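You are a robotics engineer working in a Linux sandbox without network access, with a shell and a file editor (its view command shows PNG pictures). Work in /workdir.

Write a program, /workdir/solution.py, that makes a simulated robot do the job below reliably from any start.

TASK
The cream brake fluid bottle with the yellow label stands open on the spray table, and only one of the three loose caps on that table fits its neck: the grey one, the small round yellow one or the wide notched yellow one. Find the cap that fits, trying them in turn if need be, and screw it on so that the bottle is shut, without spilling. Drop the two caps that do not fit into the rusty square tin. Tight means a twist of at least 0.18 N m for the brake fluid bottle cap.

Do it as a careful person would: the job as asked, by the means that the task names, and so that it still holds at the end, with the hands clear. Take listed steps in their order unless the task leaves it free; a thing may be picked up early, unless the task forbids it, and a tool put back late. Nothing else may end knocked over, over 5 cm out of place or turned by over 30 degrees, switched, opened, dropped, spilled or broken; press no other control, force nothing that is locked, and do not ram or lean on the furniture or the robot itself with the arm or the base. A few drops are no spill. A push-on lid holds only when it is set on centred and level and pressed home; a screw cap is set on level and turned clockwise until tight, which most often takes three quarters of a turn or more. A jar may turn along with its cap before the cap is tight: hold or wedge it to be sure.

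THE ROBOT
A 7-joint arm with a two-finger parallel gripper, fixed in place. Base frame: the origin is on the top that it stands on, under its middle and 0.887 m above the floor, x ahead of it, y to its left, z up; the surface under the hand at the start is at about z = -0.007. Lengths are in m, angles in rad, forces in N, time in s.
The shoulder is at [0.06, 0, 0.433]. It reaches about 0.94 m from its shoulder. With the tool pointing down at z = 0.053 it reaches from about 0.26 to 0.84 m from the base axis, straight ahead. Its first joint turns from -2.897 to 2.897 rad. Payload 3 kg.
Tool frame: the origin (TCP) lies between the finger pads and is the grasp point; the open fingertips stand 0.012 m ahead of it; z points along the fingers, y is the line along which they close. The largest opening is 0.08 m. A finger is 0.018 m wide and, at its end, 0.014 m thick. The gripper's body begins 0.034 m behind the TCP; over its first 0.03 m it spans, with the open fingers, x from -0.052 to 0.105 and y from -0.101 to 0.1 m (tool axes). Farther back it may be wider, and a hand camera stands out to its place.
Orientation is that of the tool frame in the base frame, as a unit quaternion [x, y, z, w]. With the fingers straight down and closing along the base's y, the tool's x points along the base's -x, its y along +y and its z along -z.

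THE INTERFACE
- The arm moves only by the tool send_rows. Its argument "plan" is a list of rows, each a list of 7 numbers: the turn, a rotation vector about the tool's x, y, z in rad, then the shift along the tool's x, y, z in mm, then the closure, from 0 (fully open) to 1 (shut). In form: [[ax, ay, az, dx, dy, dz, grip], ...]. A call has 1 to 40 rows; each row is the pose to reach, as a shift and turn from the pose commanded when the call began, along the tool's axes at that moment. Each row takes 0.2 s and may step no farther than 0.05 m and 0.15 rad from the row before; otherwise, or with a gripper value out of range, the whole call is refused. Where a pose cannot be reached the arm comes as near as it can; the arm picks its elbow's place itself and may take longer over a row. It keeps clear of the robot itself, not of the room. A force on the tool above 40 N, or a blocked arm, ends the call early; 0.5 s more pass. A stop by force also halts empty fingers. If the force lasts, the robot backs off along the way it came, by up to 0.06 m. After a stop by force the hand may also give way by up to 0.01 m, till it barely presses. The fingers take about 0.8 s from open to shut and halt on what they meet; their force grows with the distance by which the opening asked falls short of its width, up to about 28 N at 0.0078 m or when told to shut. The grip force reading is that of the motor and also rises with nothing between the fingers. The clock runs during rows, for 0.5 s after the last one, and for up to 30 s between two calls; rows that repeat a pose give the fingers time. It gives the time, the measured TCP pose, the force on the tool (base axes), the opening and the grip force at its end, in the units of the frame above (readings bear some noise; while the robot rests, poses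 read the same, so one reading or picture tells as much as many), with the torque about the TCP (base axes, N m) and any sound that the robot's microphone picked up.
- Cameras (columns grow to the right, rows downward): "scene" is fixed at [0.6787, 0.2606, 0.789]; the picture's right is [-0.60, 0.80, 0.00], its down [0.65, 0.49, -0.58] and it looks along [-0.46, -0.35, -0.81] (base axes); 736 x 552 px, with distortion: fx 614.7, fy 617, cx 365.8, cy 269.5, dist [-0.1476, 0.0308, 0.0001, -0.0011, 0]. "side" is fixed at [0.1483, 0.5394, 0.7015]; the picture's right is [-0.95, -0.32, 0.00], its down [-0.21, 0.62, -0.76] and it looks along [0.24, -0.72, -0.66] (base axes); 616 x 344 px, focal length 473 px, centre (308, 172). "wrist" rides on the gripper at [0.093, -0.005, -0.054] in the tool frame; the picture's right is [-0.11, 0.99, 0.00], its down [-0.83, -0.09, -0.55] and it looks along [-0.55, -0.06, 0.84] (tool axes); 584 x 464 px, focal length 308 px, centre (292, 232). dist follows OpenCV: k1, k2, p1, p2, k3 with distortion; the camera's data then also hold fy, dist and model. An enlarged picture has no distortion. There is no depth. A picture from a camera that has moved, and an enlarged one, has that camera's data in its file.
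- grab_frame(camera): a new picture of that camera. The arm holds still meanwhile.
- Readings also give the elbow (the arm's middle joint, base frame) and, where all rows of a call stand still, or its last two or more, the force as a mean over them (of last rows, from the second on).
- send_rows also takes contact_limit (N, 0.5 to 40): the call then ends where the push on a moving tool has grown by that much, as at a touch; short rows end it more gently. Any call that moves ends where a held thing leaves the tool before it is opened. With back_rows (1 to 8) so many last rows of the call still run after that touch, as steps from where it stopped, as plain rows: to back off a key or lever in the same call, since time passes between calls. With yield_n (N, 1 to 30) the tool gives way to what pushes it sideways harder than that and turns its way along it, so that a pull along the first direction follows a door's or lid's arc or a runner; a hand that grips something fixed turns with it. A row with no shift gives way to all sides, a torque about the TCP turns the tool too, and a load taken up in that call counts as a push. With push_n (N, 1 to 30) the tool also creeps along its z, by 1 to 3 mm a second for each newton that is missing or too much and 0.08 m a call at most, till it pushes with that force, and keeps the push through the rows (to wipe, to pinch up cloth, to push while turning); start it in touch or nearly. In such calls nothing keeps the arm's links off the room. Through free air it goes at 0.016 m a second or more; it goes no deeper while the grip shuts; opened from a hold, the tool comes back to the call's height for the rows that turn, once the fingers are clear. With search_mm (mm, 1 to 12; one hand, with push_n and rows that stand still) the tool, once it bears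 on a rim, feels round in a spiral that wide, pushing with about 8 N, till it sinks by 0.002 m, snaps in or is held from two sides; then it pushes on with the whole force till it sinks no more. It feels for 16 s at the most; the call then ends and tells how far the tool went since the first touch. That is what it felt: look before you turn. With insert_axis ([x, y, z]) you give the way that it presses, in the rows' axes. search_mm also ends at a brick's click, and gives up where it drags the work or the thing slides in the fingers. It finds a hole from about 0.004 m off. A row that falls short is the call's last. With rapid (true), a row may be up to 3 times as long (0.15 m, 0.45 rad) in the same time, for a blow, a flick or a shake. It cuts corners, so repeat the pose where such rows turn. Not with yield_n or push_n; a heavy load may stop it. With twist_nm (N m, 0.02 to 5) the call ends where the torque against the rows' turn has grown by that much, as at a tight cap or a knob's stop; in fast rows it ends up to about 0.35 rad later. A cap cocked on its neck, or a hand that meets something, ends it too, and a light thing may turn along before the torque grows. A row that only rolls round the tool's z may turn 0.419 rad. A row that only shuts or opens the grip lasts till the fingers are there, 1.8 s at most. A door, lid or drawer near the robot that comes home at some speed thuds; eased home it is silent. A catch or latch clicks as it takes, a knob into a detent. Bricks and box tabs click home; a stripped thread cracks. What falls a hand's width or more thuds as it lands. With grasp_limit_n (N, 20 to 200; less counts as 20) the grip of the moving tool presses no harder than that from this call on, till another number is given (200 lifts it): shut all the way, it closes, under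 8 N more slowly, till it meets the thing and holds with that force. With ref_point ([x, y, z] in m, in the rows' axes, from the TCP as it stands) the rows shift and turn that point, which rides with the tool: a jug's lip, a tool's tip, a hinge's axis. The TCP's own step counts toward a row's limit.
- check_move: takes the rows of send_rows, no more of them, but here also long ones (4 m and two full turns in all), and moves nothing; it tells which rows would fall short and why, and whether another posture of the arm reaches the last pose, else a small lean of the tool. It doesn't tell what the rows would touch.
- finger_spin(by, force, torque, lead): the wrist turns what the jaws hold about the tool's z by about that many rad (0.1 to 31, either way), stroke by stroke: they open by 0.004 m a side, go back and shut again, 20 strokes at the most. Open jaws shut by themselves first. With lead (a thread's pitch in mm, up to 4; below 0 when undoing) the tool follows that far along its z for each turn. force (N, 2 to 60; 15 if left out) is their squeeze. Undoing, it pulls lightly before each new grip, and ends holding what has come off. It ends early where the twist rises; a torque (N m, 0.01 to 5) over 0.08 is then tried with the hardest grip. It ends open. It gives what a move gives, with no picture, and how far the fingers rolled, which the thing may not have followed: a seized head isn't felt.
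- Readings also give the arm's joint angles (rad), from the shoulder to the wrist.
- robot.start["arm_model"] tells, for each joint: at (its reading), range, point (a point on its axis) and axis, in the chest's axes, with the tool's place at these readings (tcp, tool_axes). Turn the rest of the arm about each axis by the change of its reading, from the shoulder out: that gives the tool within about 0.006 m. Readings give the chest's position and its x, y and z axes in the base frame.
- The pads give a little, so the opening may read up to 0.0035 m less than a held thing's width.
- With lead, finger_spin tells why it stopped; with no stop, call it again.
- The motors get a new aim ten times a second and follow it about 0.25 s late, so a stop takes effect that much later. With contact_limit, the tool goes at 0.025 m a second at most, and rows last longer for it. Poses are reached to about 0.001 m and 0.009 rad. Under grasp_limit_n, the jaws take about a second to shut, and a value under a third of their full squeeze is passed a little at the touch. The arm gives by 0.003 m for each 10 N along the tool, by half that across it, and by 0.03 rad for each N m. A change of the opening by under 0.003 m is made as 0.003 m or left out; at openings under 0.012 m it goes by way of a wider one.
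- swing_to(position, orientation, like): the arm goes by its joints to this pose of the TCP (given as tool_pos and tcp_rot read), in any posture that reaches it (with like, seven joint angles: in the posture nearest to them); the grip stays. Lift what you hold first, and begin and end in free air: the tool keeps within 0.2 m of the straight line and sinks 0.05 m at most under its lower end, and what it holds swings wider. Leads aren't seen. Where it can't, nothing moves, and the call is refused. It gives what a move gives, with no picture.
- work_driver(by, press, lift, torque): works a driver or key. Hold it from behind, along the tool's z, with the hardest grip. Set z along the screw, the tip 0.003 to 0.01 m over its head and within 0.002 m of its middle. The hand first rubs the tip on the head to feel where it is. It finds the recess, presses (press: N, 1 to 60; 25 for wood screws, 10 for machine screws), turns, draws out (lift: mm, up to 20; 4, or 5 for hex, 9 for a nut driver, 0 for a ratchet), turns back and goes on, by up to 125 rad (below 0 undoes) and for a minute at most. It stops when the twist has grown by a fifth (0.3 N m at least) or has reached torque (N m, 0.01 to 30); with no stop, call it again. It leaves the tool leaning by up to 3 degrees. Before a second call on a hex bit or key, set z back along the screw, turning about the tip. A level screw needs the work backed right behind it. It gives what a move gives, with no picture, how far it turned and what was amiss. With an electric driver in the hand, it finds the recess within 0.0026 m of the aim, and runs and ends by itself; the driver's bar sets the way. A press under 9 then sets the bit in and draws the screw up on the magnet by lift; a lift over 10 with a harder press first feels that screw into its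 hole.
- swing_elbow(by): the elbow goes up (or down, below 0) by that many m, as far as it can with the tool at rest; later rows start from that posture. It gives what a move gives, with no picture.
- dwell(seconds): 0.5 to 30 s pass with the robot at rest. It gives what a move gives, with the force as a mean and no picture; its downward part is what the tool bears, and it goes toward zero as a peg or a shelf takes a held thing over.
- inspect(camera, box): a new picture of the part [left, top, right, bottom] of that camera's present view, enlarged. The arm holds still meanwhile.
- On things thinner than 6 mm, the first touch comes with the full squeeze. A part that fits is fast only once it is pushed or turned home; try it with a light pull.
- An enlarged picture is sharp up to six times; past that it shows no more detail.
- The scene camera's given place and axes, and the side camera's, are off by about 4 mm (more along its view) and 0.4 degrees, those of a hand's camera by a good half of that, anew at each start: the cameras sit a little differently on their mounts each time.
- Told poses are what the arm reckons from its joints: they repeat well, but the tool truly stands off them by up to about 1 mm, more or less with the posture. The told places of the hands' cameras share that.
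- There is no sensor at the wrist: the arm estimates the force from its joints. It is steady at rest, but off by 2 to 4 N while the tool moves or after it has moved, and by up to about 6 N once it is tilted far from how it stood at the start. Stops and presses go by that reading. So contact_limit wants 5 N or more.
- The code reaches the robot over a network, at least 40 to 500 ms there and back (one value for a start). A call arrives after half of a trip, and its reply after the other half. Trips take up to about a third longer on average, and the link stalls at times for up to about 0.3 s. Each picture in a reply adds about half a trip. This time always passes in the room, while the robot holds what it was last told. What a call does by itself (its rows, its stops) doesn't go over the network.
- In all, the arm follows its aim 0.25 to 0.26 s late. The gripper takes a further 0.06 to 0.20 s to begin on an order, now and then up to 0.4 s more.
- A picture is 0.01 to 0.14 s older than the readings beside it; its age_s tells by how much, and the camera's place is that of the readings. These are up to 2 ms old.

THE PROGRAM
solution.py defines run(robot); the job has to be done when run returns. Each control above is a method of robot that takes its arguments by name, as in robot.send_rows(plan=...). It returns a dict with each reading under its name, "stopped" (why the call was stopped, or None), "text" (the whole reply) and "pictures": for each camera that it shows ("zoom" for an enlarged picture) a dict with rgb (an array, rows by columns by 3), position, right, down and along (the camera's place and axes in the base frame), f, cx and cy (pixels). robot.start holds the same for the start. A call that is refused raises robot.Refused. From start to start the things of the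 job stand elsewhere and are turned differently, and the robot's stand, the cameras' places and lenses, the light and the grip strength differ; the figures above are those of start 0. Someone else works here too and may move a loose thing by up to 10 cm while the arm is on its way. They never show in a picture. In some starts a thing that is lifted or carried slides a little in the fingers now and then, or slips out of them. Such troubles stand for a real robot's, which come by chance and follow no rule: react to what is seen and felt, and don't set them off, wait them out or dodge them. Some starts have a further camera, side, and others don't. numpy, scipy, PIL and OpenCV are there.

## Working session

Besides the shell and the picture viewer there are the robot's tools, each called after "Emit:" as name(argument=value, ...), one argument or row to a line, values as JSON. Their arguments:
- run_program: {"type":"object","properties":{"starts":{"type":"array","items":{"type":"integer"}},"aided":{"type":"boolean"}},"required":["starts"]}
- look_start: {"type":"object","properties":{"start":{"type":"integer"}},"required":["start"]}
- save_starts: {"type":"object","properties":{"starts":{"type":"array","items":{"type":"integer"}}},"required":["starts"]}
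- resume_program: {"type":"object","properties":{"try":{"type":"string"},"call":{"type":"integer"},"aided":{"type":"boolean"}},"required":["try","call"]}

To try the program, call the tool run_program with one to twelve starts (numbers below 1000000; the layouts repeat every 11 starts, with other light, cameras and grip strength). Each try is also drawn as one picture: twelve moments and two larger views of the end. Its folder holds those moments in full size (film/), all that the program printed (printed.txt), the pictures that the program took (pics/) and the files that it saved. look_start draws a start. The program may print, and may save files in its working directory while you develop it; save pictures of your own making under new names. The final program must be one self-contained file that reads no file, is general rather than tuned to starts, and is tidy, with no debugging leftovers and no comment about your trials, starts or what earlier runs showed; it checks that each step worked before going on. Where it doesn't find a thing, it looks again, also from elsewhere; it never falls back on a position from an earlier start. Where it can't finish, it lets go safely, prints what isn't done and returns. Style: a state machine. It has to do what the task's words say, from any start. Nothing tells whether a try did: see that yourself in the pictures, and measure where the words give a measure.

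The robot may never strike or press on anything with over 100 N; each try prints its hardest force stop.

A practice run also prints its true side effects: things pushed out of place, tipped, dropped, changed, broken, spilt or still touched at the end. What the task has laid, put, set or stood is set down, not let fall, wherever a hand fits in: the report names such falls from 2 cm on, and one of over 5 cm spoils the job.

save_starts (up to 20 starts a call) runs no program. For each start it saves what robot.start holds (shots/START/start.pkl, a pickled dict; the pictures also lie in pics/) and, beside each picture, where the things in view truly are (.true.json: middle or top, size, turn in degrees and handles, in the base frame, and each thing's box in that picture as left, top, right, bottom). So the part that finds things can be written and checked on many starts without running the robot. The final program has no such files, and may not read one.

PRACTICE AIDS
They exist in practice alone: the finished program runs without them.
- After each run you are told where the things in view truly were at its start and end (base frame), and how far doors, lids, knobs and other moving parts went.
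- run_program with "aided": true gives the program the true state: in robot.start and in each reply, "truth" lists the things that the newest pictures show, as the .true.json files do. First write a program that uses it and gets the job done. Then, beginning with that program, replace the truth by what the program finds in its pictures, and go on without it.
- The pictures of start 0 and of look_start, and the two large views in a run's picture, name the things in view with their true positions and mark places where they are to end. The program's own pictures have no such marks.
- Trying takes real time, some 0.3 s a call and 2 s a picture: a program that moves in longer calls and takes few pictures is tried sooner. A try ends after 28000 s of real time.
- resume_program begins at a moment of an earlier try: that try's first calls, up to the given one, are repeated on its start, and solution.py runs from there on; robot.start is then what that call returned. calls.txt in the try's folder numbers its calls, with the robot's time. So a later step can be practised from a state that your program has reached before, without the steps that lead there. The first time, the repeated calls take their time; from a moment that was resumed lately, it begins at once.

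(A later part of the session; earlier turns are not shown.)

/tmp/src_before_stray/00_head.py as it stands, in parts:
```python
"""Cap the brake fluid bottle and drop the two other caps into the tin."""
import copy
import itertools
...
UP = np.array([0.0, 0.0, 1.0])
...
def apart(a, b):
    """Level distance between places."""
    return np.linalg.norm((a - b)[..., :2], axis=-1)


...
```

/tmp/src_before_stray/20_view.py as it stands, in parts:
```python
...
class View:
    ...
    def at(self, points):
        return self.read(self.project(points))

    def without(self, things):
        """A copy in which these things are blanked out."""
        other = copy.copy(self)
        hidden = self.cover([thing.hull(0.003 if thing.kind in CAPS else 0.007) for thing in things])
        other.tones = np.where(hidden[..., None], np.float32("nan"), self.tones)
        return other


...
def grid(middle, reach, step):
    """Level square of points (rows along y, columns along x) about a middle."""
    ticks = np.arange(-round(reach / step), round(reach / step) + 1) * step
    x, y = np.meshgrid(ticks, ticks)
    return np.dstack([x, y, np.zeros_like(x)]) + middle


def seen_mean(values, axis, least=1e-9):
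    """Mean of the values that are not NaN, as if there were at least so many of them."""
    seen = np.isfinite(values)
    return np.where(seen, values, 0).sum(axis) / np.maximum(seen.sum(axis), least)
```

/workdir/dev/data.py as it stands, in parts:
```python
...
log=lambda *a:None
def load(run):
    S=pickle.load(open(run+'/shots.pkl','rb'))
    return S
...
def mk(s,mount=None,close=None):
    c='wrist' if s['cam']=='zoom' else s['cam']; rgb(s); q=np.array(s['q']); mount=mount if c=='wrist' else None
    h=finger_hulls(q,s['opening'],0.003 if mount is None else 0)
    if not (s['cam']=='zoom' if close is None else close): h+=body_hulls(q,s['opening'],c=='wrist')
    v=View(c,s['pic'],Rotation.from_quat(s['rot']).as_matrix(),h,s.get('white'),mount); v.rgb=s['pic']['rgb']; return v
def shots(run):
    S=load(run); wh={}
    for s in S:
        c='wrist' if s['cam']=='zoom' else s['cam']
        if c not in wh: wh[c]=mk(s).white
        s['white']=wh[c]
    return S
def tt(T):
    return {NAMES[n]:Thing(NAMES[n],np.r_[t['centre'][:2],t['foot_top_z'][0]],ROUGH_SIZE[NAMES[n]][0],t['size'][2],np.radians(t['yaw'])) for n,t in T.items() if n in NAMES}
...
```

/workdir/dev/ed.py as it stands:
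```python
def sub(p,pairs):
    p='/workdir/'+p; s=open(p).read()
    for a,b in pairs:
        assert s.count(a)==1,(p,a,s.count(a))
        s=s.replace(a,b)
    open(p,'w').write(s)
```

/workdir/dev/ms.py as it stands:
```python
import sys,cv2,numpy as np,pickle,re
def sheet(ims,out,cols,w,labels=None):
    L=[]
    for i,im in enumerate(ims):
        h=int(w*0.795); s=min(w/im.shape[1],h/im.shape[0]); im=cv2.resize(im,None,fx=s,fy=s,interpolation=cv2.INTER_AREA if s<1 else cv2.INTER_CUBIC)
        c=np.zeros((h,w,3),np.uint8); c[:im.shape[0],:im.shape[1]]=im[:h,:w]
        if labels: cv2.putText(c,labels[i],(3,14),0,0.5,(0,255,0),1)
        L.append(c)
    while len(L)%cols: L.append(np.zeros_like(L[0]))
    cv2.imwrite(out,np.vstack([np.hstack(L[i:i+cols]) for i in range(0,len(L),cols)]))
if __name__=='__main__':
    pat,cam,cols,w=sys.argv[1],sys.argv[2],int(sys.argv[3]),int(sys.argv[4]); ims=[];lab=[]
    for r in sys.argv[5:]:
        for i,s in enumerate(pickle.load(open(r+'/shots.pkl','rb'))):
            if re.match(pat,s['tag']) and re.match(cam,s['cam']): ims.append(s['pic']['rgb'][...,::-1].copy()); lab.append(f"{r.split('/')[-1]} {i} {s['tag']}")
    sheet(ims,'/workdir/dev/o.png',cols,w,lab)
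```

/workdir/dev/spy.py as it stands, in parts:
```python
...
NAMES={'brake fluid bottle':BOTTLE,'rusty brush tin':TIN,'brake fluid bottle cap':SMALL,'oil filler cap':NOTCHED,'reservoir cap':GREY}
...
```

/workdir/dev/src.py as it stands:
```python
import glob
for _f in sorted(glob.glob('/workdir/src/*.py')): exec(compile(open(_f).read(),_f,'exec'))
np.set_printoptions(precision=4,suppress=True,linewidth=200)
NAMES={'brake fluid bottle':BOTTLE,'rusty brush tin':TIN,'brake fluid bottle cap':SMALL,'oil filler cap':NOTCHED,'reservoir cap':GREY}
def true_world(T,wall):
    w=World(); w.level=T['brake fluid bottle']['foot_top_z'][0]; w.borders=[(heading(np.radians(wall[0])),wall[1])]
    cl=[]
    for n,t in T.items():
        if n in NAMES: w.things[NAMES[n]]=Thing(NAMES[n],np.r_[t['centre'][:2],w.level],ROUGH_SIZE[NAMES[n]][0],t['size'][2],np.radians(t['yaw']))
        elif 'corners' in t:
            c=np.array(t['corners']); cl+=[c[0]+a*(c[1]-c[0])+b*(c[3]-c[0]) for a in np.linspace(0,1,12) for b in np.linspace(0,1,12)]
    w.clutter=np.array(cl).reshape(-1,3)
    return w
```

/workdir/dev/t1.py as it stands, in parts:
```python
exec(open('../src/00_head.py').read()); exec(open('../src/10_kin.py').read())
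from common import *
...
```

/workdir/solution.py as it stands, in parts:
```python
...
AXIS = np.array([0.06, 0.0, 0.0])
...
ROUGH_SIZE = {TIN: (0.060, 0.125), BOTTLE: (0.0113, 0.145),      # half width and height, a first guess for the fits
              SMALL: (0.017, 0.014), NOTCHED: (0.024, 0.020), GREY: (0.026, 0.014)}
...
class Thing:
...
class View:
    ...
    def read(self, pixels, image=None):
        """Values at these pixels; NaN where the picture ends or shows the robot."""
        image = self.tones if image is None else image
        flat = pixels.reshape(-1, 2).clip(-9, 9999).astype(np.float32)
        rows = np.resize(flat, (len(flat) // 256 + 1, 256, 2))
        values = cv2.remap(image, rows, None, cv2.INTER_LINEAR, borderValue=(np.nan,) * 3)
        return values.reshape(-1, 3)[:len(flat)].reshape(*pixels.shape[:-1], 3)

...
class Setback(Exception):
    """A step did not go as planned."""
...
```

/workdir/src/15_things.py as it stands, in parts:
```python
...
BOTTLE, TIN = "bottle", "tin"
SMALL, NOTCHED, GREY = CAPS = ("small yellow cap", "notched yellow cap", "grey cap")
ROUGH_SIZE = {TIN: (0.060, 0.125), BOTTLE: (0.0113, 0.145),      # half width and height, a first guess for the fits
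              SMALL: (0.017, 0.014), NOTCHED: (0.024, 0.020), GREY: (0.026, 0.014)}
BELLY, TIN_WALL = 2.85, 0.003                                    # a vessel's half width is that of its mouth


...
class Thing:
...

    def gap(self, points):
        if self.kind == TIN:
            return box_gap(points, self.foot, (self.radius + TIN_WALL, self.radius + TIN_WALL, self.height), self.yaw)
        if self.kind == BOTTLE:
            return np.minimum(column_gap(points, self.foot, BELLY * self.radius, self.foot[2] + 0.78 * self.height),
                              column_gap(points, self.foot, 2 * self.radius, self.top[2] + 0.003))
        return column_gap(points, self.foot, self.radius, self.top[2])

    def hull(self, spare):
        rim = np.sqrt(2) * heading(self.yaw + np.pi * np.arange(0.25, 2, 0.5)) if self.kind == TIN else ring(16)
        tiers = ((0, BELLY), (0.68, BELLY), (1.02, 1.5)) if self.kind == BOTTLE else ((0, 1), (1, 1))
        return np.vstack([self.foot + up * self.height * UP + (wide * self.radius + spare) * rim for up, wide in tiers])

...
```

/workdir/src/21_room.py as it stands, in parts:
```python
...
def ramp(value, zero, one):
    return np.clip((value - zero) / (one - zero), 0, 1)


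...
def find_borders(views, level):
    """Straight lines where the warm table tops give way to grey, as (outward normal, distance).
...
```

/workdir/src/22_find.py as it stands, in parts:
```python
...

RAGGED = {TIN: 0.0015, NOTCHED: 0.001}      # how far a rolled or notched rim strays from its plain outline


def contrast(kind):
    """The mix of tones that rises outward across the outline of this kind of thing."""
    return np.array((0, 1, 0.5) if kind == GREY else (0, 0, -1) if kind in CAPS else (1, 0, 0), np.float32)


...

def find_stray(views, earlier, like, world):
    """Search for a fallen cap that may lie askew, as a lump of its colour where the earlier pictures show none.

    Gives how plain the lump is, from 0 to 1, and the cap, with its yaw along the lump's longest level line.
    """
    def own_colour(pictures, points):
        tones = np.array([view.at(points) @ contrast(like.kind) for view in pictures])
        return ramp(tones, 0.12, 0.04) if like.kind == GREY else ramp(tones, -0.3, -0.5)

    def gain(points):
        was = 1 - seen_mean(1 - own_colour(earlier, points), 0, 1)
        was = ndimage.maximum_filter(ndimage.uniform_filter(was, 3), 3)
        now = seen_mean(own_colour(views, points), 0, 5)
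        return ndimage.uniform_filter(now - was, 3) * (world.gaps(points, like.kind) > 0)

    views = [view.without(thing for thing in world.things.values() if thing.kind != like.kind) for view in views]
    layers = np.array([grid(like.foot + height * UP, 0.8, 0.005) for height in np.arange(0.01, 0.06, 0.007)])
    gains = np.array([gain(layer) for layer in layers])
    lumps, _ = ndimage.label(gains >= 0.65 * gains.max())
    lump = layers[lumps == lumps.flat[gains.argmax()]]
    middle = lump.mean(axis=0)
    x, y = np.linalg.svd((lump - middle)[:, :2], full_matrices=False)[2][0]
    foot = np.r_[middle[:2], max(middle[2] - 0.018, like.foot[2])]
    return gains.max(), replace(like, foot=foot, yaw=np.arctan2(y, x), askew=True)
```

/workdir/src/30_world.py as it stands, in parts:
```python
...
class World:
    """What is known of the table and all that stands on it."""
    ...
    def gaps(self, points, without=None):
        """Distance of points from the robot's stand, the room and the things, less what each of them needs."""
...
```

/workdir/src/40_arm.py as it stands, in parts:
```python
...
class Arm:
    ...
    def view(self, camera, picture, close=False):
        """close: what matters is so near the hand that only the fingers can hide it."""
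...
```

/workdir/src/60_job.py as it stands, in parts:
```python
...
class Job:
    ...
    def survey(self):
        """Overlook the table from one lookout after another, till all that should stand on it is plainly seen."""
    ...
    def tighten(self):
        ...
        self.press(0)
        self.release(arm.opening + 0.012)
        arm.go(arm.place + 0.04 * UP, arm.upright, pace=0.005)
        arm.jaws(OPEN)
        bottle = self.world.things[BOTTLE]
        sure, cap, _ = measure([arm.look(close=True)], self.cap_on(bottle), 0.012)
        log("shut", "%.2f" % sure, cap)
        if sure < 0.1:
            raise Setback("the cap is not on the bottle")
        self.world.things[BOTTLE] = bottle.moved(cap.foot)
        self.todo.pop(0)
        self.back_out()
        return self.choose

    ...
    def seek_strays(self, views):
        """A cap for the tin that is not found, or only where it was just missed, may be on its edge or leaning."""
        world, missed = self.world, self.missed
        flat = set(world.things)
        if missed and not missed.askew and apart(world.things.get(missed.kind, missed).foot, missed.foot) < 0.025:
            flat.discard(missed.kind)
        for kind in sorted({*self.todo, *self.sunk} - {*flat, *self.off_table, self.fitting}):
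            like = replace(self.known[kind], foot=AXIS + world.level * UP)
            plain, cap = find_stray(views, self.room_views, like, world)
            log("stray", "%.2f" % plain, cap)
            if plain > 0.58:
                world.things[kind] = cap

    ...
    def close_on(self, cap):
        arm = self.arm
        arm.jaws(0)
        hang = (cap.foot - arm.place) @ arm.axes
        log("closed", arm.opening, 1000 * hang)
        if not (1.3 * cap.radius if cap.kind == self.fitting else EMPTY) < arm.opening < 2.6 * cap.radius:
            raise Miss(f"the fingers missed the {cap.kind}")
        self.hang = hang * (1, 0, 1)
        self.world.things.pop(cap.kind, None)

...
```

Emit:
run_program(
  starts=[44,61,88,89,90,91,92,93],
  aided=true,
)

```text
start 44: the program ran to its end; ended at 1810 s after 921 calls; force stops 0; side effects: none; picture: runs/041_start44/film.png
truly, at the start (base frame, m): brake fluid bottle middle [0.391, -0.054, 0.066], turned 56.0 degrees; reservoir cap middle [0.279, -0.032, 0.0], turned 11.0 degrees; rusty brush tin middle [0.492, 0.033, 0.056], turned 50.0 degrees; oil filler cap middle [0.421, 0.113, 0.003], turned 17.0 degrees; primer foam pad middle [0.302, -0.345, 0.011]; waxing sponge middle [0.446, -0.206, 0.011]; brake fluid bottle cap middle [0.261, -0.124, 0.0], turned 10.0 degrees
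truly, at the end (base frame, m): brake fluid bottle middle [0.388, -0.053, 0.066], turned 47.0 degrees; reservoir cap middle [0.143, 0.02, 0.0], turned -95.0 degrees; rusty brush tin middle [0.492, 0.033, 0.056], turned 50.0 degrees; oil filler cap middle [0.483, 0.035, 0.005], turned -64.0 degrees; brake fluid bottle cap middle [0.388, -0.053, 0.136], turned 141.0 degrees; waxing sponge middle [0.446, -0.206, 0.011]
truly, parts that move: infrared lamp timer turns from 0 (shut) to 270 (open) degrees: -0 at the start, -0 to -0 on the way, -0 at the end; curing oven door turns from 0 (shut) to 105 (open) degrees: 0 at the start, 0 to 0 on the way, 0 at the end
setback: the cap slipped out of the fingers
setback: the cap slipped out of the fingers
setback: the cap slipped out of the fingers
setback: the cap slipped out of the fingers
setback: the cap slipped out of the fingers
setback: the notched yellow cap lies in a tighter spot than it seemed
setback: the cap slipped out of the fingers
setback: the fingers missed the grey cap
setback: the fingers missed the grey cap
setback: the fingers missed the grey cap
setback: the fingers missed the grey cap
setback: the fingers missed the grey cap
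setback: the fingers missed the grey cap
setback: the fingers missed the grey cap
setback: the fingers missed the grey cap
setback: the fingers missed the grey cap
setback: the fingers missed the grey cap
setback: the fingers missed the grey cap
Not done: the grey cap is not in the tin (the fingers missed the grey cap).

start 61: the program ran to its end; ended at 1308 s after 639 calls; force stops 0; side effects: none; picture: runs/041_start61/film.png
truly, at the start (base frame, m): brake fluid bottle middle [0.34, -0.146, 0.066], turned 61.0 degrees; reservoir cap middle [0.208, -0.197, 0.0], turned -12.0 degrees; rusty brush tin middle [0.539, 0.003, 0.056], turned 124.0 degrees; oil filler cap middle [0.359, 0.069, 0.003], turned 67.0 degrees; brake fluid bottle cap middle [0.324, -0.253, 0.0], turned -18.0 degrees; primer foam pad middle [0.34, -0.337, 0.011]; waxing sponge middle [0.487, -0.201, 0.011]
truly, at the end (base frame, m): brake fluid bottle middle [0.338, -0.145, 0.066], turned 35.0 degrees; reservoir cap middle [0.54, 0.005, 0.002], turned 150.0 degrees; rusty brush tin middle [0.539, 0.002, 0.056], turned 124.0 degrees
truly, parts that move: spray table right drawer slides from 0 (shut) to 336 (open) mm: 0 at the start, 0 to 0 on the way, 0 at the end; infrared lamp head turns from 0 (shut) to 65 (open) degrees: 65 at the start, 65 to 65 on the way, 65 at the end; curing oven door turns from 0 (shut) to 105 (open) degrees: 0 at the start, 0 to 0 on the way, 0 at the end; infrared lamp timer turns from 0 (shut) to 270 (open) degrees: -0 at the start, -0 to -0 on the way, -0 at the end
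setback: the cap slipped out of the fingers
setback: the cap slipped out of the fingers
setback: stopped in row 6: the held thing left the tool; the commanded pose is now the measured one
setback: the cap slipped out of the fingers
setback: the cap slipped out of the fingers
setback: the notched yellow cap is not to be seen
setback: the notched yellow cap is not to be seen
setback: the notched yellow cap is not to be seen
setback: the notched yellow cap is not to be seen
setback: the notched yellow cap is not to be seen
setback: the notched yellow cap is not to be seen
setback: the notched yellow cap is not to be seen
setback: the cap slipped out of the fingers
setback: the cap slipped out of the fingers
setback: the cap slipped out of the fingers
Not done: the notched yellow cap is not in the tin (the notched yellow cap is not to be seen).

start 88: the program ran to its end; ended at 1447 s after 832 calls; force stops 0; side effects: none; picture: runs/041_start88/film.png
truly, at the start (base frame, m): brake fluid bottle middle [0.391, -0.054, 0.066], turned 56.0 degrees; reservoir cap middle [0.279, -0.032, 0.0], turned 11.0 degrees; rusty brush tin middle [0.492, 0.033, 0.056], turned 50.0 degrees; oil filler cap middle [0.421, 0.113, 0.003], turned 17.0 degrees; waxing sponge middle [0.446, -0.206, 0.011]; sanding block middle [0.727, 0.023, 0.008], turned -165.0 degrees; brake fluid bottle cap middle [0.261, -0.124, 0.0], turned 10.0 degrees
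truly, at the end (base frame, m): brake fluid bottle middle [0.388, -0.054, 0.066], turned 38.0 degrees; reservoir cap middle [0.493, 0.026, 0.002], turned -28.0 degrees; rusty brush tin middle [0.492, 0.033, 0.056], turned 50.0 degrees; oil filler cap middle [0.439, 0.21, 0.019], turned 60.0 degrees
truly, parts that move: curing oven door turns from 0 (shut) to 105 (open) degrees: 0 at the start, 0 to 0 on the way, 0 at the end; infrared lamp timer turns from 0 (shut) to 270 (open) degrees: -0 at the start, -0 to -0 on the way, -0 at the end
setback: the cap slipped out of the fingers
setback: stopped in row 6: the held thing left the tool; the commanded pose is now the measured one
setback: stopped in row 4: the held thing left the tool; the commanded pose is now the measured one
setback: stopped in row 3: the held thing left the tool; the commanded pose is now the measured one
setback: the cap slipped out of the fingers
setback: stopped in row 1: the held thing left the tool; the commanded pose is now the measured one
setback: the cap slipped out of the fingers
setback: stopped in row 4: the held thing left the tool; the commanded pose is now the measured one
setback: the cap slipped out of the fingers
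setback: the cap slipped out of the fingers
setback: the fingers missed the notched yellow cap
setback: stopped in row 3: the held thing left the tool; the commanded pose is now the measured one
setback: the cap slipped out of the fingers
setback: the hand cannot get at the grey cap
setback: the cap slipped out of the fingers
setback: the cap slipped out of the fingers
Not done: the notched yellow cap is not in the tin (stopped in row 3: the held thing left the tool; the commanded pose is now the measured one).

start 89: the program ran to its end; ended at 944 s after 562 calls; force stops 0; side effects: wax sponge was pushed out of place; picture: runs/041_start89/film.png
truly, at the start (base frame, m): brake fluid bottle middle [0.42, 0.241, 0.07], turned -95.0 degrees; reservoir cap middle [0.332, 0.285, 0.005], turned 123.0 degrees; rusty brush tin middle [0.027, 0.31, 0.06], turned -42.0 degrees; oil filler cap middle [0.25, 0.209, 0.008], turned 154.0 degrees
truly, at the end (base frame, m): brake fluid bottle middle [0.418, 0.241, 0.07], turned -109.0 degrees; reservoir cap middle [0.036, 0.262, 0.025], turned 33.0 degrees; rusty brush tin middle [0.026, 0.309, 0.06], turned -42.0 degrees; oil filler cap middle [-0.011, 0.298, 0.026], turned -84.0 degrees
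setback: the cap slipped out of the fingers
setback: the cap slipped out of the fingers
setback: the cap slipped out of the fingers
setback: the cap slipped out of the fingers
setback: the cap slipped out of the fingers
setback: the cap slipped out of the fingers
setback: the cap slipped out of the fingers
setback: the cap slipped out of the fingers

start 90: the program ran to its end; ended at 945 s after 616 calls; force stops 0; side effects: none; picture: runs/041_start90/film.png
truly, at the start (base frame, m): brake fluid bottle middle [0.19, -0.23, 0.072], turned 47.0 degrees; reservoir cap middle [0.022, -0.218, 0.007], turned -91.0 degrees; rusty brush tin middle [0.439, -0.324, 0.062], turned -35.0 degrees; oil filler cap middle [0.369, -0.043, 0.01], turned -11.0 degrees; waxing sponge middle [0.159, -0.489, 0.017]; sanding block middle [0.396, -0.541, 0.015], turned 173.0 degrees; brake fluid bottle cap middle [0.027, -0.349, 0.007], turned -101.0 degrees
truly, at the end (base frame, m): brake fluid bottle middle [0.192, -0.23, 0.072], turned 28.0 degrees; reservoir cap middle [0.307, -0.321, 0.021], turned -15.0 degrees; rusty brush tin middle [0.347, -0.311, 0.062], turned -35.0 degrees; oil filler cap middle [0.347, -0.311, 0.012], turned -19.0 degrees; brake fluid bottle cap middle [0.192, -0.23, 0.142], turned -30.0 degrees
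truly, parts that move: spray table right drawer slides from 0 (shut) to 336 (open) mm: 0 at the start, 0 to 0 on the way, 0 at the end
setback: the cap slipped out of the fingers
setback: the cap slipped out of the fingers
setback: the tin has been moved
setback: the cap slipped out of the fingers
setback: the cap slipped out of the fingers
setback: the cap slipped out of the fingers
setback: stopped in row 3: the held thing left the tool; the commanded pose is now the measured one
setback: stopped in row 3: the held thing left the tool; the commanded pose is now the measured one
setback: the cap slipped out of the fingers
setback: the cap slipped out of the fingers
setback: the cap slipped out of the fingers
Not confirmed: the grey cap slipped by the tin and is not in sight; it has probably fallen in.

start 91: the program ran to its end; ended at 1082 s after 612 calls; force stops 0; side effects: none; picture: runs/041_start91/film.png
truly, at the start (base frame, m): brake fluid bottle middle [0.343, 0.085, 0.07], turned 113.0 degrees; reservoir cap middle [0.186, -0.022, 0.005], turned -45.0 degrees; rusty brush tin middle [0.18, 0.338, 0.06], turned -144.0 degrees; oil filler cap middle [0.323, 0.195, 0.008], turned -99.0 degrees; sanding block middle [0.497, 0.392, 0.013], turned -42.0 degrees; waxing sponge middle [0.5, 0.149, 0.015]
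truly, at the end (base frame, m): brake fluid bottle middle [0.342, 0.087, 0.07], turned 98.0 degrees; reservoir cap middle [0.181, 0.333, 0.027], turned 125.0 degrees; rusty brush tin middle [0.18, 0.338, 0.06], turned -144.0 degrees; oil filler cap middle [0.177, 0.352, 0.01], turned 109.0 degrees
truly, parts that move: spray table right drawer slides from 0 (shut) to 336 (open) mm: 0 at the start, 0 to 0 on the way, 0 at the end; curing oven door turns from 0 (shut) to 105 (open) degrees: 0 at the start, 0 to 0 on the way, 0 at the end
setback: the cap slipped out of the fingers
setback: the cap slipped out of the fingers
setback: the cap slipped out of the fingers
setback: the cap slipped out of the fingers
setback: the cap slipped out of the fingers
setback: the cap slipped out of the fingers
setback: the cap slipped out of the fingers
setback: the fingers missed the grey cap
setback: the cap slipped out of the fingers

start 92: the program ran to its end; ended at 1046 s after 593 calls; force stops 0; side effects: none; picture: runs/041_start92/film.png
truly, at the start (base frame, m): brake fluid bottle middle [0.375, 0.271, 0.067], turned 128.0 degrees; reservoir cap middle [0.156, 0.187, 0.001], turned -45.0 degrees; rusty brush tin middle [0.212, 0.526, 0.057], turned -140.0 degrees; oil filler cap middle [0.229, 0.321, 0.004], turned 116.0 degrees; waxing sponge middle [0.489, 0.202, 0.012]; primer foam pad middle [0.485, 0.002, 0.012]
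truly, at the end (base frame, m): brake fluid bottle middle [0.375, 0.268, 0.067], turned 87.0 degrees; reservoir cap middle [0.258, 0.54, 0.023], turned 168.0 degrees; rusty brush tin middle [0.211, 0.527, 0.057], turned -140.0 degrees; oil filler cap middle [0.213, 0.531, 0.006], turned -59.0 degrees
truly, parts that move: infrared lamp timer turns from 0 (shut) to 270 (open) degrees: -0 at the start, -0 to -0 on the way, -0 at the end; curing oven door turns from 0 (shut) to 105 (open) degrees: 0 at the start, 0 to 0 on the way, 0 at the end
setback: the cap slipped out of the fingers
setback: the cap slipped out of the fingers
setback: the cap slipped out of the fingers
setback: the cap slipped out of the fingers
setback: the cap slipped out of the fingers
setback: the hand cannot get at the notched yellow cap
setback: the cap slipped out of the fingers
setback: the cap slipped out of the fingers
setback: the cap slipped out of the fingers

start 93: the program ran to its end; ended at 1596 s after 860 calls; force stops 0; side effects: none; picture: runs/041_start93/film.png
truly, at the start (base frame, m): brake fluid bottle middle [0.485, -0.046, 0.064], turned 164.0 degrees; reservoir cap middle [0.334, -0.009, -0.002], turned 19.0 degrees; rusty brush tin middle [0.352, 0.131, 0.054], turned -31.0 degrees; oil filler cap middle [0.485, 0.251, 0.001], turned -169.0 degrees; brake fluid bottle cap middle [0.38, -0.063, -0.002], turned -23.0 degrees; waxing sponge middle [0.499, -0.145, 0.009]; sanding block middle [0.704, 0.052, 0.006], turned -83.0 degrees
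truly, at the end (base frame, m): brake fluid bottle middle [0.483, -0.045, 0.064], turned 155.0 degrees; reservoir cap middle [0.43, 0.028, 0.017], turned -132.0 degrees; rusty brush tin middle [0.352, 0.131, 0.054], turned -31.0 degrees; oil filler cap middle [0.327, 0.114, 0.003], turned 7.0 degrees; brake fluid bottle cap middle [0.483, -0.045, 0.133], turned 135.0 degrees; waxing sponge middle [0.499, -0.146, 0.009]; primer foam pad middle [0.372, -0.3, 0.009]
truly, parts that move: infrared lamp timer turns from 0 (shut) to 270 (open) degrees: -0 at the start, -0 to -0 on the way, -0 at the end; curing oven door turns from 0 (shut) to 105 (open) degrees: 0 at the start, 0 to 0 on the way, 0 at the end
setback: the notched yellow cap is not where it was
setback: the cap slipped out of the fingers
setback: the cap slipped out of the fingers
setback: stopped in row 6: the held thing left the tool; the commanded pose is now the measured one
setback: the cap slipped out of the fingers
setback: stopped in row 3: the held thing left the tool; the commanded pose is now the measured one
setback: the cap slipped out of the fingers
setback: the cap slipped out of the fingers
setback: the notched yellow cap lies in a tighter spot than it seemed
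setback: stopped in row 3: the held thing left the tool; the commanded pose is now the measured one
setback: stopped in row 3: the held thing left the tool; the commanded pose is now the measured one
setback: the cap slipped out of the fingers
setback: the cap slipped out of the fingers
setback: the cap slipped out of the fingers
setback: the hand cannot get at the grey cap
setback: the hand cannot get at the grey cap
setback: the hand cannot get at the grey cap
setback: the hand cannot get at the grey cap
setback: the hand cannot get at the grey cap
setback: the hand cannot get at the grey cap
setback: the hand cannot get at the grey cap
setback: the hand cannot get at the grey cap
setback: the hand cannot get at the grey cap
Not done: the grey cap is not in the tin (the hand cannot get at the grey cap).
```

```bash
cd /workdir && f(){ dev/lg 041_start$1 | grep -E "INJECT|stray|found 0.5.*$2|MOVED|note|confirm.*$2|closed|grasp|call" | cut -c1-135 | sed -E 's/(grasp [-0-9.]{1,5})[0-9]*( \[[^]]*\]).*/\1\2/'; }; echo 44; f 44 grey | grep -A22 -m1 "INJECT grey"; echo 61;  f 61 notch | grep -B12 -m1 "not to be seen"; echo 88; f 88 notch | grep -B14 -A12 -m1 "fingers missed"; echo 89; f 89 notch | grep -B6 -A3 -i "sponge" | head -30
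```

```text
44
451 INJECT grey cap gap 95 speed 0.11 1
452    MOVED reservoir cap [0.328, -0.038, 0.201] [0.143, 0.021, 0.001] 1 at drop grey cap
454 == note grey cap the cap slipped out of the fingers t=698
486 found 0.5 10 grey cap 0.20 <grey  [ 325.5 -332.8   -6.6   25.9   13.6    0. ]>
486 stray 1.00 <grey  [160.4  29.9   2.2  24.5  13.2  90.8]>
486 grasp -0.52 [0.019  0.     0.0159]
498 closed 0.0 [-8.741  -0.1555 23.7573]
498 == note grey cap the fingers missed the grey cap t=805
530 found 0.5 10 grey cap 0.20 <grey  [ 327.1 -333.9   -6.5   25.1   13.7    0. ]>
530 stray 1.00 <grey  [159.8  29.7   1.8  24.5  13.2  96.3]>
530 grasp -0.52 [0.019  0.     0.0159]
543 closed 0.0 [-9.1691  0.3807 23.0043]
543 == note grey cap the fingers missed the grey cap t=913
566 found 0.5 9 grey cap 0.16 <grey  [545.2 445.   -6.6  24.   13.1  -0. ]>
566 stray 1.00 <grey  [161.1  29.2   3.5  24.5  13.2  89.8]>
566 grasp -0.52 [0.019  0.     0.0159]
578 closed 0.0 [-8.9835  0.6229 23.2764]
578 == note grey cap the fingers missed the grey cap t=993
600 found 0.5 9 grey cap 0.20 <grey  [ 324.7 -336.6   -6.6   25.2   13.6    0. ]>
600 stray 1.00 <grey  [160.4  31.3   3.7  24.5  13.2  90.3]>
600 grasp 0.872 [0.0135 0.0036 0.0156]
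612 closed 0.0 [-3.2405  0.1152 21.2972]
612 == note grey cap the fingers missed the grey cap t=1073
61
306 INJECT notched yellow cap gap 35 speed 0.07 3
307    MOVED oil filler cap [0.442, 0.108, 0.203] [0.46, 0.089, 0.004] 0 at drop notched yellow cap
309 == note notched yellow cap the cap slipped out of the fingers t=485
325 found 0.5 7 notched yellow cap 5.39 <notch [461.5  87.8  -6.3  23.6  19.4  -0. ]>
325 grasp -0.52 [0.     0.     0.0159]
339 confirm 0.94 <notch [461.1  88.   -6.3  24.1  19.8  -0. ]>
341 closed 0.0515 [ 7.4222  0.737  13.8207]
345 INJECT notched yellow cap gap 209 speed 0.22 3
346    MOVED oil filler cap [0.545, 0.239, 0.269] [0.769, 0.338, 0.031] 45 at drop notched yellow cap
348 == note notched yellow cap the cap slipped out of the fingers t=554
369 found 0.5 9 notched yellow cap 0.36 <notch [ 462.1 -211.9   -6.2   23.    20.     0. ]>
369 stray 0.17 <notch [ 188.6 -476.3    9.    22.9   19.4  130.5]>
369 == note notched yellow cap the notched yellow cap is not to be seen t=607
88
510    MOVED oil filler cap [0.478, 0.304, 0.256] [0.53, 0.371, 0.026] 112 at drop notched yellow cap
512 == note notched yellow cap the cap slipped out of the fingers t=830
531 found 0.5 8 notched yellow cap 6.27 <notch [462.2 296.8  -6.3  23.1  18.5  -0. ]>
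531 grasp 0.0 [0.     0.     0.0145]
543 confirm 0.59 <notch [462.5 298.5  -6.3  23.3  18.5  -0. ]>
545 closed 0.0509 [ 0.2567 -0.8494 14.797 ]
549 INJECT notched yellow cap gap 148 speed 0.11 1
550    MOVED oil filler cap [0.46, 0.294, 0.203] [0.46, 0.28, 0.02] 88 at drop notched yellow cap
552 == note notched yellow cap the cap slipped out of the fingers t=901
577 found 0.5 10 notched yellow cap 1.52 <notch [468.8 280.5  -6.3  20.4  19.2  -0. ]>
577 grasp 0.0 [0.     0.     0.0145]
589 confirm 0.46 <notch [472.7 277.7  -6.3  20.6  19.3  -0. ]>
590    MOVED oil filler cap [0.461, 0.28, 0.019] [0.461, 0.264, 0.019] 90 at pick notched yellow cap
591 closed 0.0 [-0.2048 -0.5875 14.8964]
591 == note notched yellow cap the fingers missed the notched yellow cap t=992
609 found 0.5 7 notched yellow cap 2.02 <notch [466.6 250.5  -6.3  20.9  19.3  -0. ]>
609 grasp 0.0 [0.     0.     0.0145]
620 confirm 0.35 <notch [464.4 250.5  -6.3  20.7  19.3  -0. ]>
622 closed 0.0202 [ 0.3705 -0.5119 15.599 ]
623    call 623 send_rows ['stopped in row 3: the held thing left the tool; the commanded pose is now the measured one'] [0.4642, 0.25,
623 == note notched yellow cap stopped in row 3: the held thing left the tool; the commanded pose is now the measured one t=1043
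646 found 0.5 9 notched yellow cap 1.24 <notch [442.8 209.7  -6.2  21.8  19.9  -0. ]>
646 grasp 0.0 [0.     0.     0.0145]
661 closed 0.0512 [-0.3853  0.1698 15.1943]
665 INJECT grey cap gap 86 speed 0.20 1
666    MOVED reservoir cap [0.329, -0.037, 0.2] [0.244, 0.001, 0.022] 104 at drop grey cap
668 == note grey cap the cap slipped out of the fingers t=1131
89
220 found 0.5 7 notched yellow cap 3.41 <notch [390.6 319.5  -1.7  23.7  19.3  -0. ]>
220 grasp 0.261 [0.     0.     0.0164]
231 confirm 1.00 <notch [390.5 319.8  -1.7  23.9  19.3  -0. ]>
233 closed 0.051 [-3.7184  0.2223 16.6001]
237 INJECT notched yellow cap gap 14 speed 0.16 3
238    MOVED oil filler cap [0.185, 0.377, 0.209] [0.085, 0.491, 0.008] 0 at drop notched yellow cap
238    MOVED waxing sponge [0.182, 0.476, 0.015] [0.179, 0.522, 0.015] None at drop notched yellow cap
240 == note notched yellow cap the cap slipped out of the fingers t=337
264 found 0.5 9 notched yellow cap 5.59 <notch [ 83.4 492.   -1.7  23.5  19.6  -0. ]>
264 grasp -0.08 [0.     0.     0.0152]
--
375 found 0.5 9 notched yellow cap 0.35 <notch [168.3 499.1  -1.7  23.6  19.8  -0. ]>
375 stray 1.00 <notch [180.1 534.2   9.3  23.1  19.4 -27.5]>
375 grasp -0.52 [0.     0.     0.0159]
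389 closed 0.0155 [ 8.7922 -0.2633 14.8741]
404 grasp -0.17 [0.     0.     0.0159]
405    MOVED oil filler cap [-0.008, 0.304, 0.026] [-0.011, 0.298, 0.026] 90 at pick grey cap
405    MOVED waxing sponge [0.015, 0.295, 0.21] [0.032, 0.343, 0.039] None at pick grey cap
417 closed 0.0508 [ 2.7203  0.3023 15.3558]
421 INJECT grey cap gap 118 speed 0.17 3
422    MOVED reservoir cap [0.322, 0.283, 0.204] [0.211, 0.305, 0.007] 6 at drop grey cap
```

```bash
cd /workdir/dev && cat > s4.py <<'E'
from data import *
def lump(views, kind, middle, lv):
    def own_colour(pictures, points):
        tones = np.array([view.at(points) @ contrast(kind) for view in pictures])
        return ramp(tones, 0.12, 0.04) if kind == GREY else ramp(tones, -0.3, -0.5)
    points = np.array([grid(np.r_[middle[:2],lv] + height * UP, 0.07, 0.005) for height in np.arange(0.01, 0.06, 0.007)])
    gains = np.array([ndimage.uniform_filter(seen_mean(own_colour(views, l), 0, 5),3)*(w.gaps(l)>0) for l in points])
    g=gains*(apart(points,middle)<0.03)
    blobs, _ = ndimage.label(gains >= 0.65 * g.max())
    body = points[blobs == blobs.flat[g.argmax()]]
    s=np.linalg.svd((body - body.mean(0))[:, :2], full_matrices=False)[1]/np.sqrt(len(body))*1000
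    return g.max(),len(body),*s
R={}
for f in sorted(glob.glob('/tmp/cs/*.pkl'),reverse=True):
    C=pickle.load(open(f,'rb')); k=NAMES[C['n']]
    N=[mk(s,s['mount']) for s in C['now']]; T=C['now'][-1]['T']
    w=World(); w.level=C['lv']; w.things={a:b for a,b in tt(T).items() if a!=k}
    w.borders=find_borders(N,w.level)
    N=[v.without(w.things.values()) for v in N]
    if C['pos']: R.setdefault(k,[]).append(lump(N,k,C['c'],w.level))
    n='waxing sponge' if k==NOTCHED else 'primer foam pad'
    if n in T: R.setdefault(n,[]).append(lump(N,k,np.array(T[n]['centre']),w.level)); size=T[n]['size']
print(T['waxing sponge']['size'],T['primer foam pad']['size'])
for k,v in R.items():
    v=np.array(v); print(k,len(v)); v=v[v[:,0]>0.58]; print(v[np.argsort(v[:,1])][:12].round(1).T)
E
python3 s4.py
```

```text
Traceback (most recent call last):
  File "/workdir/dev/s4.py", line 22, in <module>
    if n in T: R.setdefault(n,[]).append(lump(N,k,np.array(T[n]['centre']),w.level)); size=T[n]['size']
                                                                                           ~~~~^^^^^^^^
KeyError: 'size'
```

```bash
cd /workdir/dev && sed -i "s/; size=T\[n\]\['size'\]//; s/^print(T\['waxing.*/print(T['waxing sponge'],T['primer foam pad'])/" s4.py && python3 s4.py
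```

```text
{'name': 'waxing sponge', 'centre': [0.488, -0.217, 0.013], 'corners': [[0.537, -0.21, 0.019], [0.501, -0.169, 0.019], [0.438, -0.225, 0.019], [0.475, -0.266, 0.019]], 'top_z': 0.03} {'name': 'primer foam pad', 'centre': [0.338, -0.351, 0.013], 'corners': [[0.388, -0.343, 0.019], [0.351, -0.302, 0.019], [0.289, -0.358, 0.019], [0.326, -0.399, 0.019]], 'top_z': 0.03}
grey cap 6
[[   1.     1.     1.     1.     0.9    0.6]
 [ 230.   259.   294.   368.   381.  1224. ]
 [  11.    11.2   12.    11.7   20.4   27.3]
 [  10.5   11.1   11.    10.3    6.9   20.2]]
primer foam pad 33
[[   0.7    1.     1.     1.     1.     1.     1.     1.     1.     1.     1.     1. ]
 [ 446.   727.   765.   769.   874.  1242.  1331.  1361.  1390.  1414.  1481.  1482. ]
 [  27.4   17.1   18.4   23.8   17.5   22.4   21.9   23.4   25.4   22.9   23.2   24. ]
 [   5.9   15.4   13.1   15.6   13.7   16.6   17.2   17.2   17.4   17.2   18.3   17.4]]
notched yellow cap 5
[[  0.9   0.9   0.8   0.8]
 [296.  297.  347.  450. ]
 [ 14.2  14.2  14.9  16.9]
 [  6.1   6.    6.8  11.3]]
waxing sponge 33
[[   1.     1.     1.     1.     1.     1.     1.     1.     1.     1.     1.     1. ]
 [ 801.   870.  1077.  1498.  1501.  1562.  1563.  1563.  1606.  1611.  1618.  1632. ]
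 [  19.4   21.9   22.8   25.2   24.1   24.8   26.    24.2   25.1   24.5   24.    24.9]
 [  13.6   13.2   15.6   16.9   19.6   18.8   16.9   17.7   17.8   19.    18.9   17.9]]
```

```bash
cd /workdir && python3 - <<'E'
s=open('src/22_find.py').read()
i=s.index('def find_stray')
s=s[:i]+'''def find_stray(views, earlier, like, world):
    """Search for a fallen cap that may lie askew, as a lump of its colour where the earlier pictures show none.

    Gives the cap, with its yaw along the lump's longest level line, or None if the lump is faint or too big for a cap.
    """
    def own_colour(pictures, points):
        tones = np.array([view.at(points) @ contrast(like.kind) for view in pictures])
        return ramp(tones, 0.12, 0.04) if like.kind == GREY else ramp(tones, -0.3, -0.5)

    def shares(points):
        was = 1 - seen_mean(1 - own_colour(earlier, points), 0, 1)
        was = ndimage.maximum_filter(ndimage.uniform_filter(was, 3), 3)
        now = seen_mean(own_colour(views, points), 0, 5)
        return ndimage.uniform_filter([now, now - was], (1, 3, 3)) * (world.gaps(points, like.kind) > 0)

    def lump(share):
        labels, _ = ndimage.label(share >= 0.65 * share.flat[new.argmax()])
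        return layers[labels == labels.flat[new.argmax()]]

    views = [view.without(thing for thing in world.things.values() if thing.kind != like.kind) for view in views]
    step, rise = 0.005, 0.007
    layers = np.array([grid(like.foot + height * UP, 0.8, step) for height in np.arange(0.01, 0.06, rise)])
    present, new = np.stack([shares(layer) for layer in layers], axis=1)
    log("stray", "%.2f" % new.max(), len(lump(present)), lump(new).mean(axis=0))
    if new.max() < 0.58 or len(lump(present)) * step ** 2 * rise > BIGGEST_LUMP:
        return None
    middle = lump(new).mean(axis=0)
    x, y = np.linalg.svd((lump(new) - middle)[:, :2], full_matrices=False)[2][0]
    foot = np.r_[middle[:2], max(middle[2] - 0.018, like.foot[2])]
    return replace(like, foot=foot, yaw=np.arctan2(y, x), askew=True)
'''
s=s.replace("""strays from its plain outline
""","""strays from its plain outline
BIGGEST_LUMP = 1e-4                         # m^3: a cap, blur and all, is smaller; a sponge of its colour is not
""")
open('src/22_find.py','w').write(s)
import sys; sys.path.insert(0,'dev')
from ed import sub
sub('src/60_job.py',[("""            plain, cap = find_stray(views, self.room_views, like, world)
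            log("stray", "%.2f" % plain, cap)
            if plain > 0.58:
""","""            cap = find_stray(views, self.room_views, like, world)
            if cap:
"""),("missed.foot) < 0.025:","missed.foot) < 0.04:")])
E
cat > dev/s5.py <<'E'
from data import *
import src
src.log=lambda *a:L.append(a)
def test(name,before,now,n,lv,c=None):
    k=NAMES[n]; B=[mk(s,s['mount']) for s in before]; N=[mk(s,s['mount']) for s in now]
    w=World(); w.level=lv; w.things={a:b for a,b in tt(now[-1]['T']).items() if a!=k}; w.borders=find_borders(B,lv)
    cap=find_stray(N,B,Thing(k,AXIS+lv*UP,*ROUGH_SIZE[k]),w)
    if cap or c is not None: print(name,k[:5],L[-1][1:3],None if not cap else np.round(1000*(cap.foot-(c if c is not None else 0))))
L=[]
for f in sorted(glob.glob('/tmp/cs/*.pkl'),reverse=True):
    C=pickle.load(open(f,'rb')); test(C['run'],C['before'],C['now'],C['n'],C['lv'],C['c'] if C['pos'] else None)
S=shots('../runs/041_start89'); first=[s for s in S if s['tag'] in('start','survey small yellow cap')]
now=[s for s in S if 345<s['n']<=375 and s['tag'].startswith('survey')]
test('89 sponge %d'%len(now),first,now,'oil filler cap',-0.0017,np.zeros(3))
E
cd dev && python3 s5.py; cd ..; ./build final; awk 'length>120{print FILENAME": "FNR}' solution.py
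```

```text
038_start74 grey  ('0.74', 493) [ -5.   6. -16.]
036_start57 grey  ('1.00', 367) [ -1.   1. -19.]
036_start55 grey  ('0.60', 3826) None
036_start54 notch ('0.80', 439) [ -8.  -7. -11.]
036_start44 notch ('0.82', 345) [ -2.   2. -12.]
036_start44 grey  ('1.00', 294) [ -7.   4. -16.]
036_start44 notch ('0.93', 294) [ -2.   2. -12.]
036_start44 notch ('0.94', 293) [ -2.   3. -12.]
036_start43 grey  ('1.00', 270) [  3.  -3. -14.]
036_start43 grey  ('1.00', 226) [-28. -17. -26.]
034_start45 notch ('0.20', 662) None
89 sponge 9 notch ('1.00', 1633) None
1412 lines
```

```bash
cd /workdir && cat > /tmp/e.py <<'E'
import sys; sys.path.insert(0,'/workdir/dev')
from ed import sub
sub('src/00_head.py',[('''"""Cap the brake fluid bottle and drop the two other caps into the tin."""
''','''"""Screw the cap that fits onto the brake fluid bottle and drop the two other caps into the tin.

The state machine is the class Job, at the end of the file. When all goes well it runs through

    draw_in, survey, gauge, (pick, seat, screw, tighten), (pick, drop), (pick, drop), survey

with choose deciding what comes next. A step that fails its check leads through recover to a new survey.
"""
''')])
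sub('src/15_things.py',[("""ROUGH_SIZE = {TIN: (0.060, 0.125), BOTTLE: (0.0113, 0.145),      # half width and height, a first guess for the fits
              SMALL: (0.017, 0.014), NOTCHED: (0.024, 0.020), GREY: (0.026, 0.014)}
BELLY, TIN_WALL = 2.85, 0.003                                    # a vessel's half width is that of its mouth
""","""
# Half width (for a vessel, of its mouth) and height: a first guess, which the cameras then correct.
ROUGH_SIZE = {TIN: (0.060, 0.125), BOTTLE: (0.0113, 0.145),
              SMALL: (0.017, 0.014), NOTCHED: (0.024, 0.020), GREY: (0.026, 0.014)}
BELLY = 2.85        # the bottle is about so many times as wide as its mouth
TIN_WALL = 0.003
"""),
("""    def gap(self, points):
""","""    def gap(self, points):
        \"\"\"Signed distance of points from the thing.\"\"\"
"""),
("""    def hull(self, spare):
""","""    def hull(self, spare):
        \"\"\"Points whose convex hull holds the thing, with so much to spare at its sides.\"\"\"
""")])
sub('src/60_job.py',[
("""        hang = (cap.foot - arm.place) @ arm.axes
        log("closed", arm.opening, 1000 * hang)
""","""        log("closed", arm.opening, 1000 * (cap.foot - arm.place) @ arm.axes)
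"""),
("self.hang = hang * (1, 0, 1)","self.hang = (cap.foot - arm.place) @ arm.axes * (1, 0, 1)"),
("""            raise Setback("the cap is not on the bottle")
""","""            raise Setback("the cap is not on the bottle")
        print(f"The {self.fitting} is on the bottle, tightened to about {np.mean(twists[-20:]):.2f} N m.")
"""),
])
E
python3 /tmp/e.py; ./build final; awk 'length>120{print FILENAME": "FNR}' solution.py
python3 - <<'E'
import ast,re,builtins,collections
s=open('/workdir/solution.py').read(); t=ast.parse(s)
words=collections.Counter(re.findall(r'\w+',s))
for n in ast.walk(t):
    if isinstance(n,(ast.FunctionDef,ast.ClassDef)) and words[n.name]<2: print('unused def',n.name)
    if isinstance(n,ast.FunctionDef):
        st={x.id for x in ast.walk(n) if isinstance(x,ast.Name) and isinstance(x.ctx,ast.Store)}|{a.arg for a in n.args.args}
        ld={x.id for x in ast.walk(n) if isinstance(x,ast.Name) and isinstance(x.ctx,ast.Load)}
        if st-ld-{'_','self'}: print('unused in',n.name,st-ld-{'_','self'})
ld={x.id for x in ast.walk(t) if isinstance(x,ast.Name) and isinstance(x.ctx,ast.Load)}
st={x.id for x in ast.walk(t) if isinstance(x,ast.Name) and isinstance(x.ctx,ast.Store)}
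print('never read',st-ld)
df={n.name for n in ast.walk(t) if isinstance(n,(ast.FunctionDef,ast.ClassDef))}|{a.arg for a in ast.walk(t) if isinstance(a,ast.arg)}
print('imported or undefined',ld-st-df-set(dir(builtins)))
at_s={x.attr for x in ast.walk(t) if isinstance(x,ast.Attribute) and isinstance(x.ctx,ast.Store)}; at_l={x.attr for x in ast.walk(t) if isinstance(x,ast.Attribute) and isinstance(x.ctx,ast.Load)}
print('attrs never read',at_s-at_l)
print(re.findall(r'.*(?:truth|open\(|pickle|\blog\(|\.info|trial|debug|start \d).*',s)); print('\n\n\n\n' in s)
E
grep -n '#' solution.py | cut -c1-150 | sed 's/^\([0-9]*\):.*#/\1 #/' | grep -v -- '-----'
```

```text
1424 lines
never read {'askew', 'doubt_size', 'doubt_z', '_'}
imported or undefined {'np', 'itertools', 'cKDTree', 'replace', 'Rotation', 'ndimage', 'dataclass', 'cv2', 'copy'}
attrs never read set()
['        red, green, blue = np.moveaxis(np.log(np.maximum(rgb - haze.astype(np.float32), 5)), -1, 0)']
False
73 # from one link to the next: offset, axes at a joint angle of zero
215 # Half width (for a vessel, of its mouth) and height: a first guess, which the cameras then correct.
218 # the bottle is about so many times as wide as its mouth
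229 # how far a new measurement may move its foot up or down
230 # and by what share it may change its size
231 # a cap that does not lie flat on the table; its place is known only roughly
432 # how far a rolled or notched rim strays from its plain outline
433 # m^3: a cap, blur and all, is smaller; a sponge of its colour is not
459 # its cream shoulder is, like the grey cap, less red than the table
611 # places where the hand met something unseen
618 # the wall, which may carry ducts and shelves higher up
621 # furniture beside the table
716 # of the TCP from the cap's foot
717 # from the grasp to the hover pose
718 # from the hover pose to the high one
805 # of the upright hand, in m for each N
920 # N m
921 # N: pressed onto the table, the bottle does not turn along with its cap
923 # of the TCP over the foot of a cap in an upright grasp
924 # a cap that reaches this far down the neck is not resting on its rim
926 # jaws that shut further than this hold nothing
935 # the first is the one being dealt with
936 # cap: why it was given up
940 # places that a vessel seemed to have been moved to
941 # caps that slipped by the tin and have not been seen on the table since
942 # the cap as it seemed to lie, if the last setback was a miss of it
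944 # the fitting cap is on the bottle, tight or not
945 # the held cap's foot in the tool frame
947 # poses that lead back up to free air
1003 # what has not moved was measured better from near by
```

```bash
cd /workdir && sed -i 's/# N: pressed onto the table, the bottle does not turn along with its cap/# N: pressed onto the table, the bottle stays put until its cap is tight/' src/60_job.py && ./build final && md5sum solution.py
```

```text
1424 lines
93312ba245bbedd3a11e667961d0e795  solution.py
```

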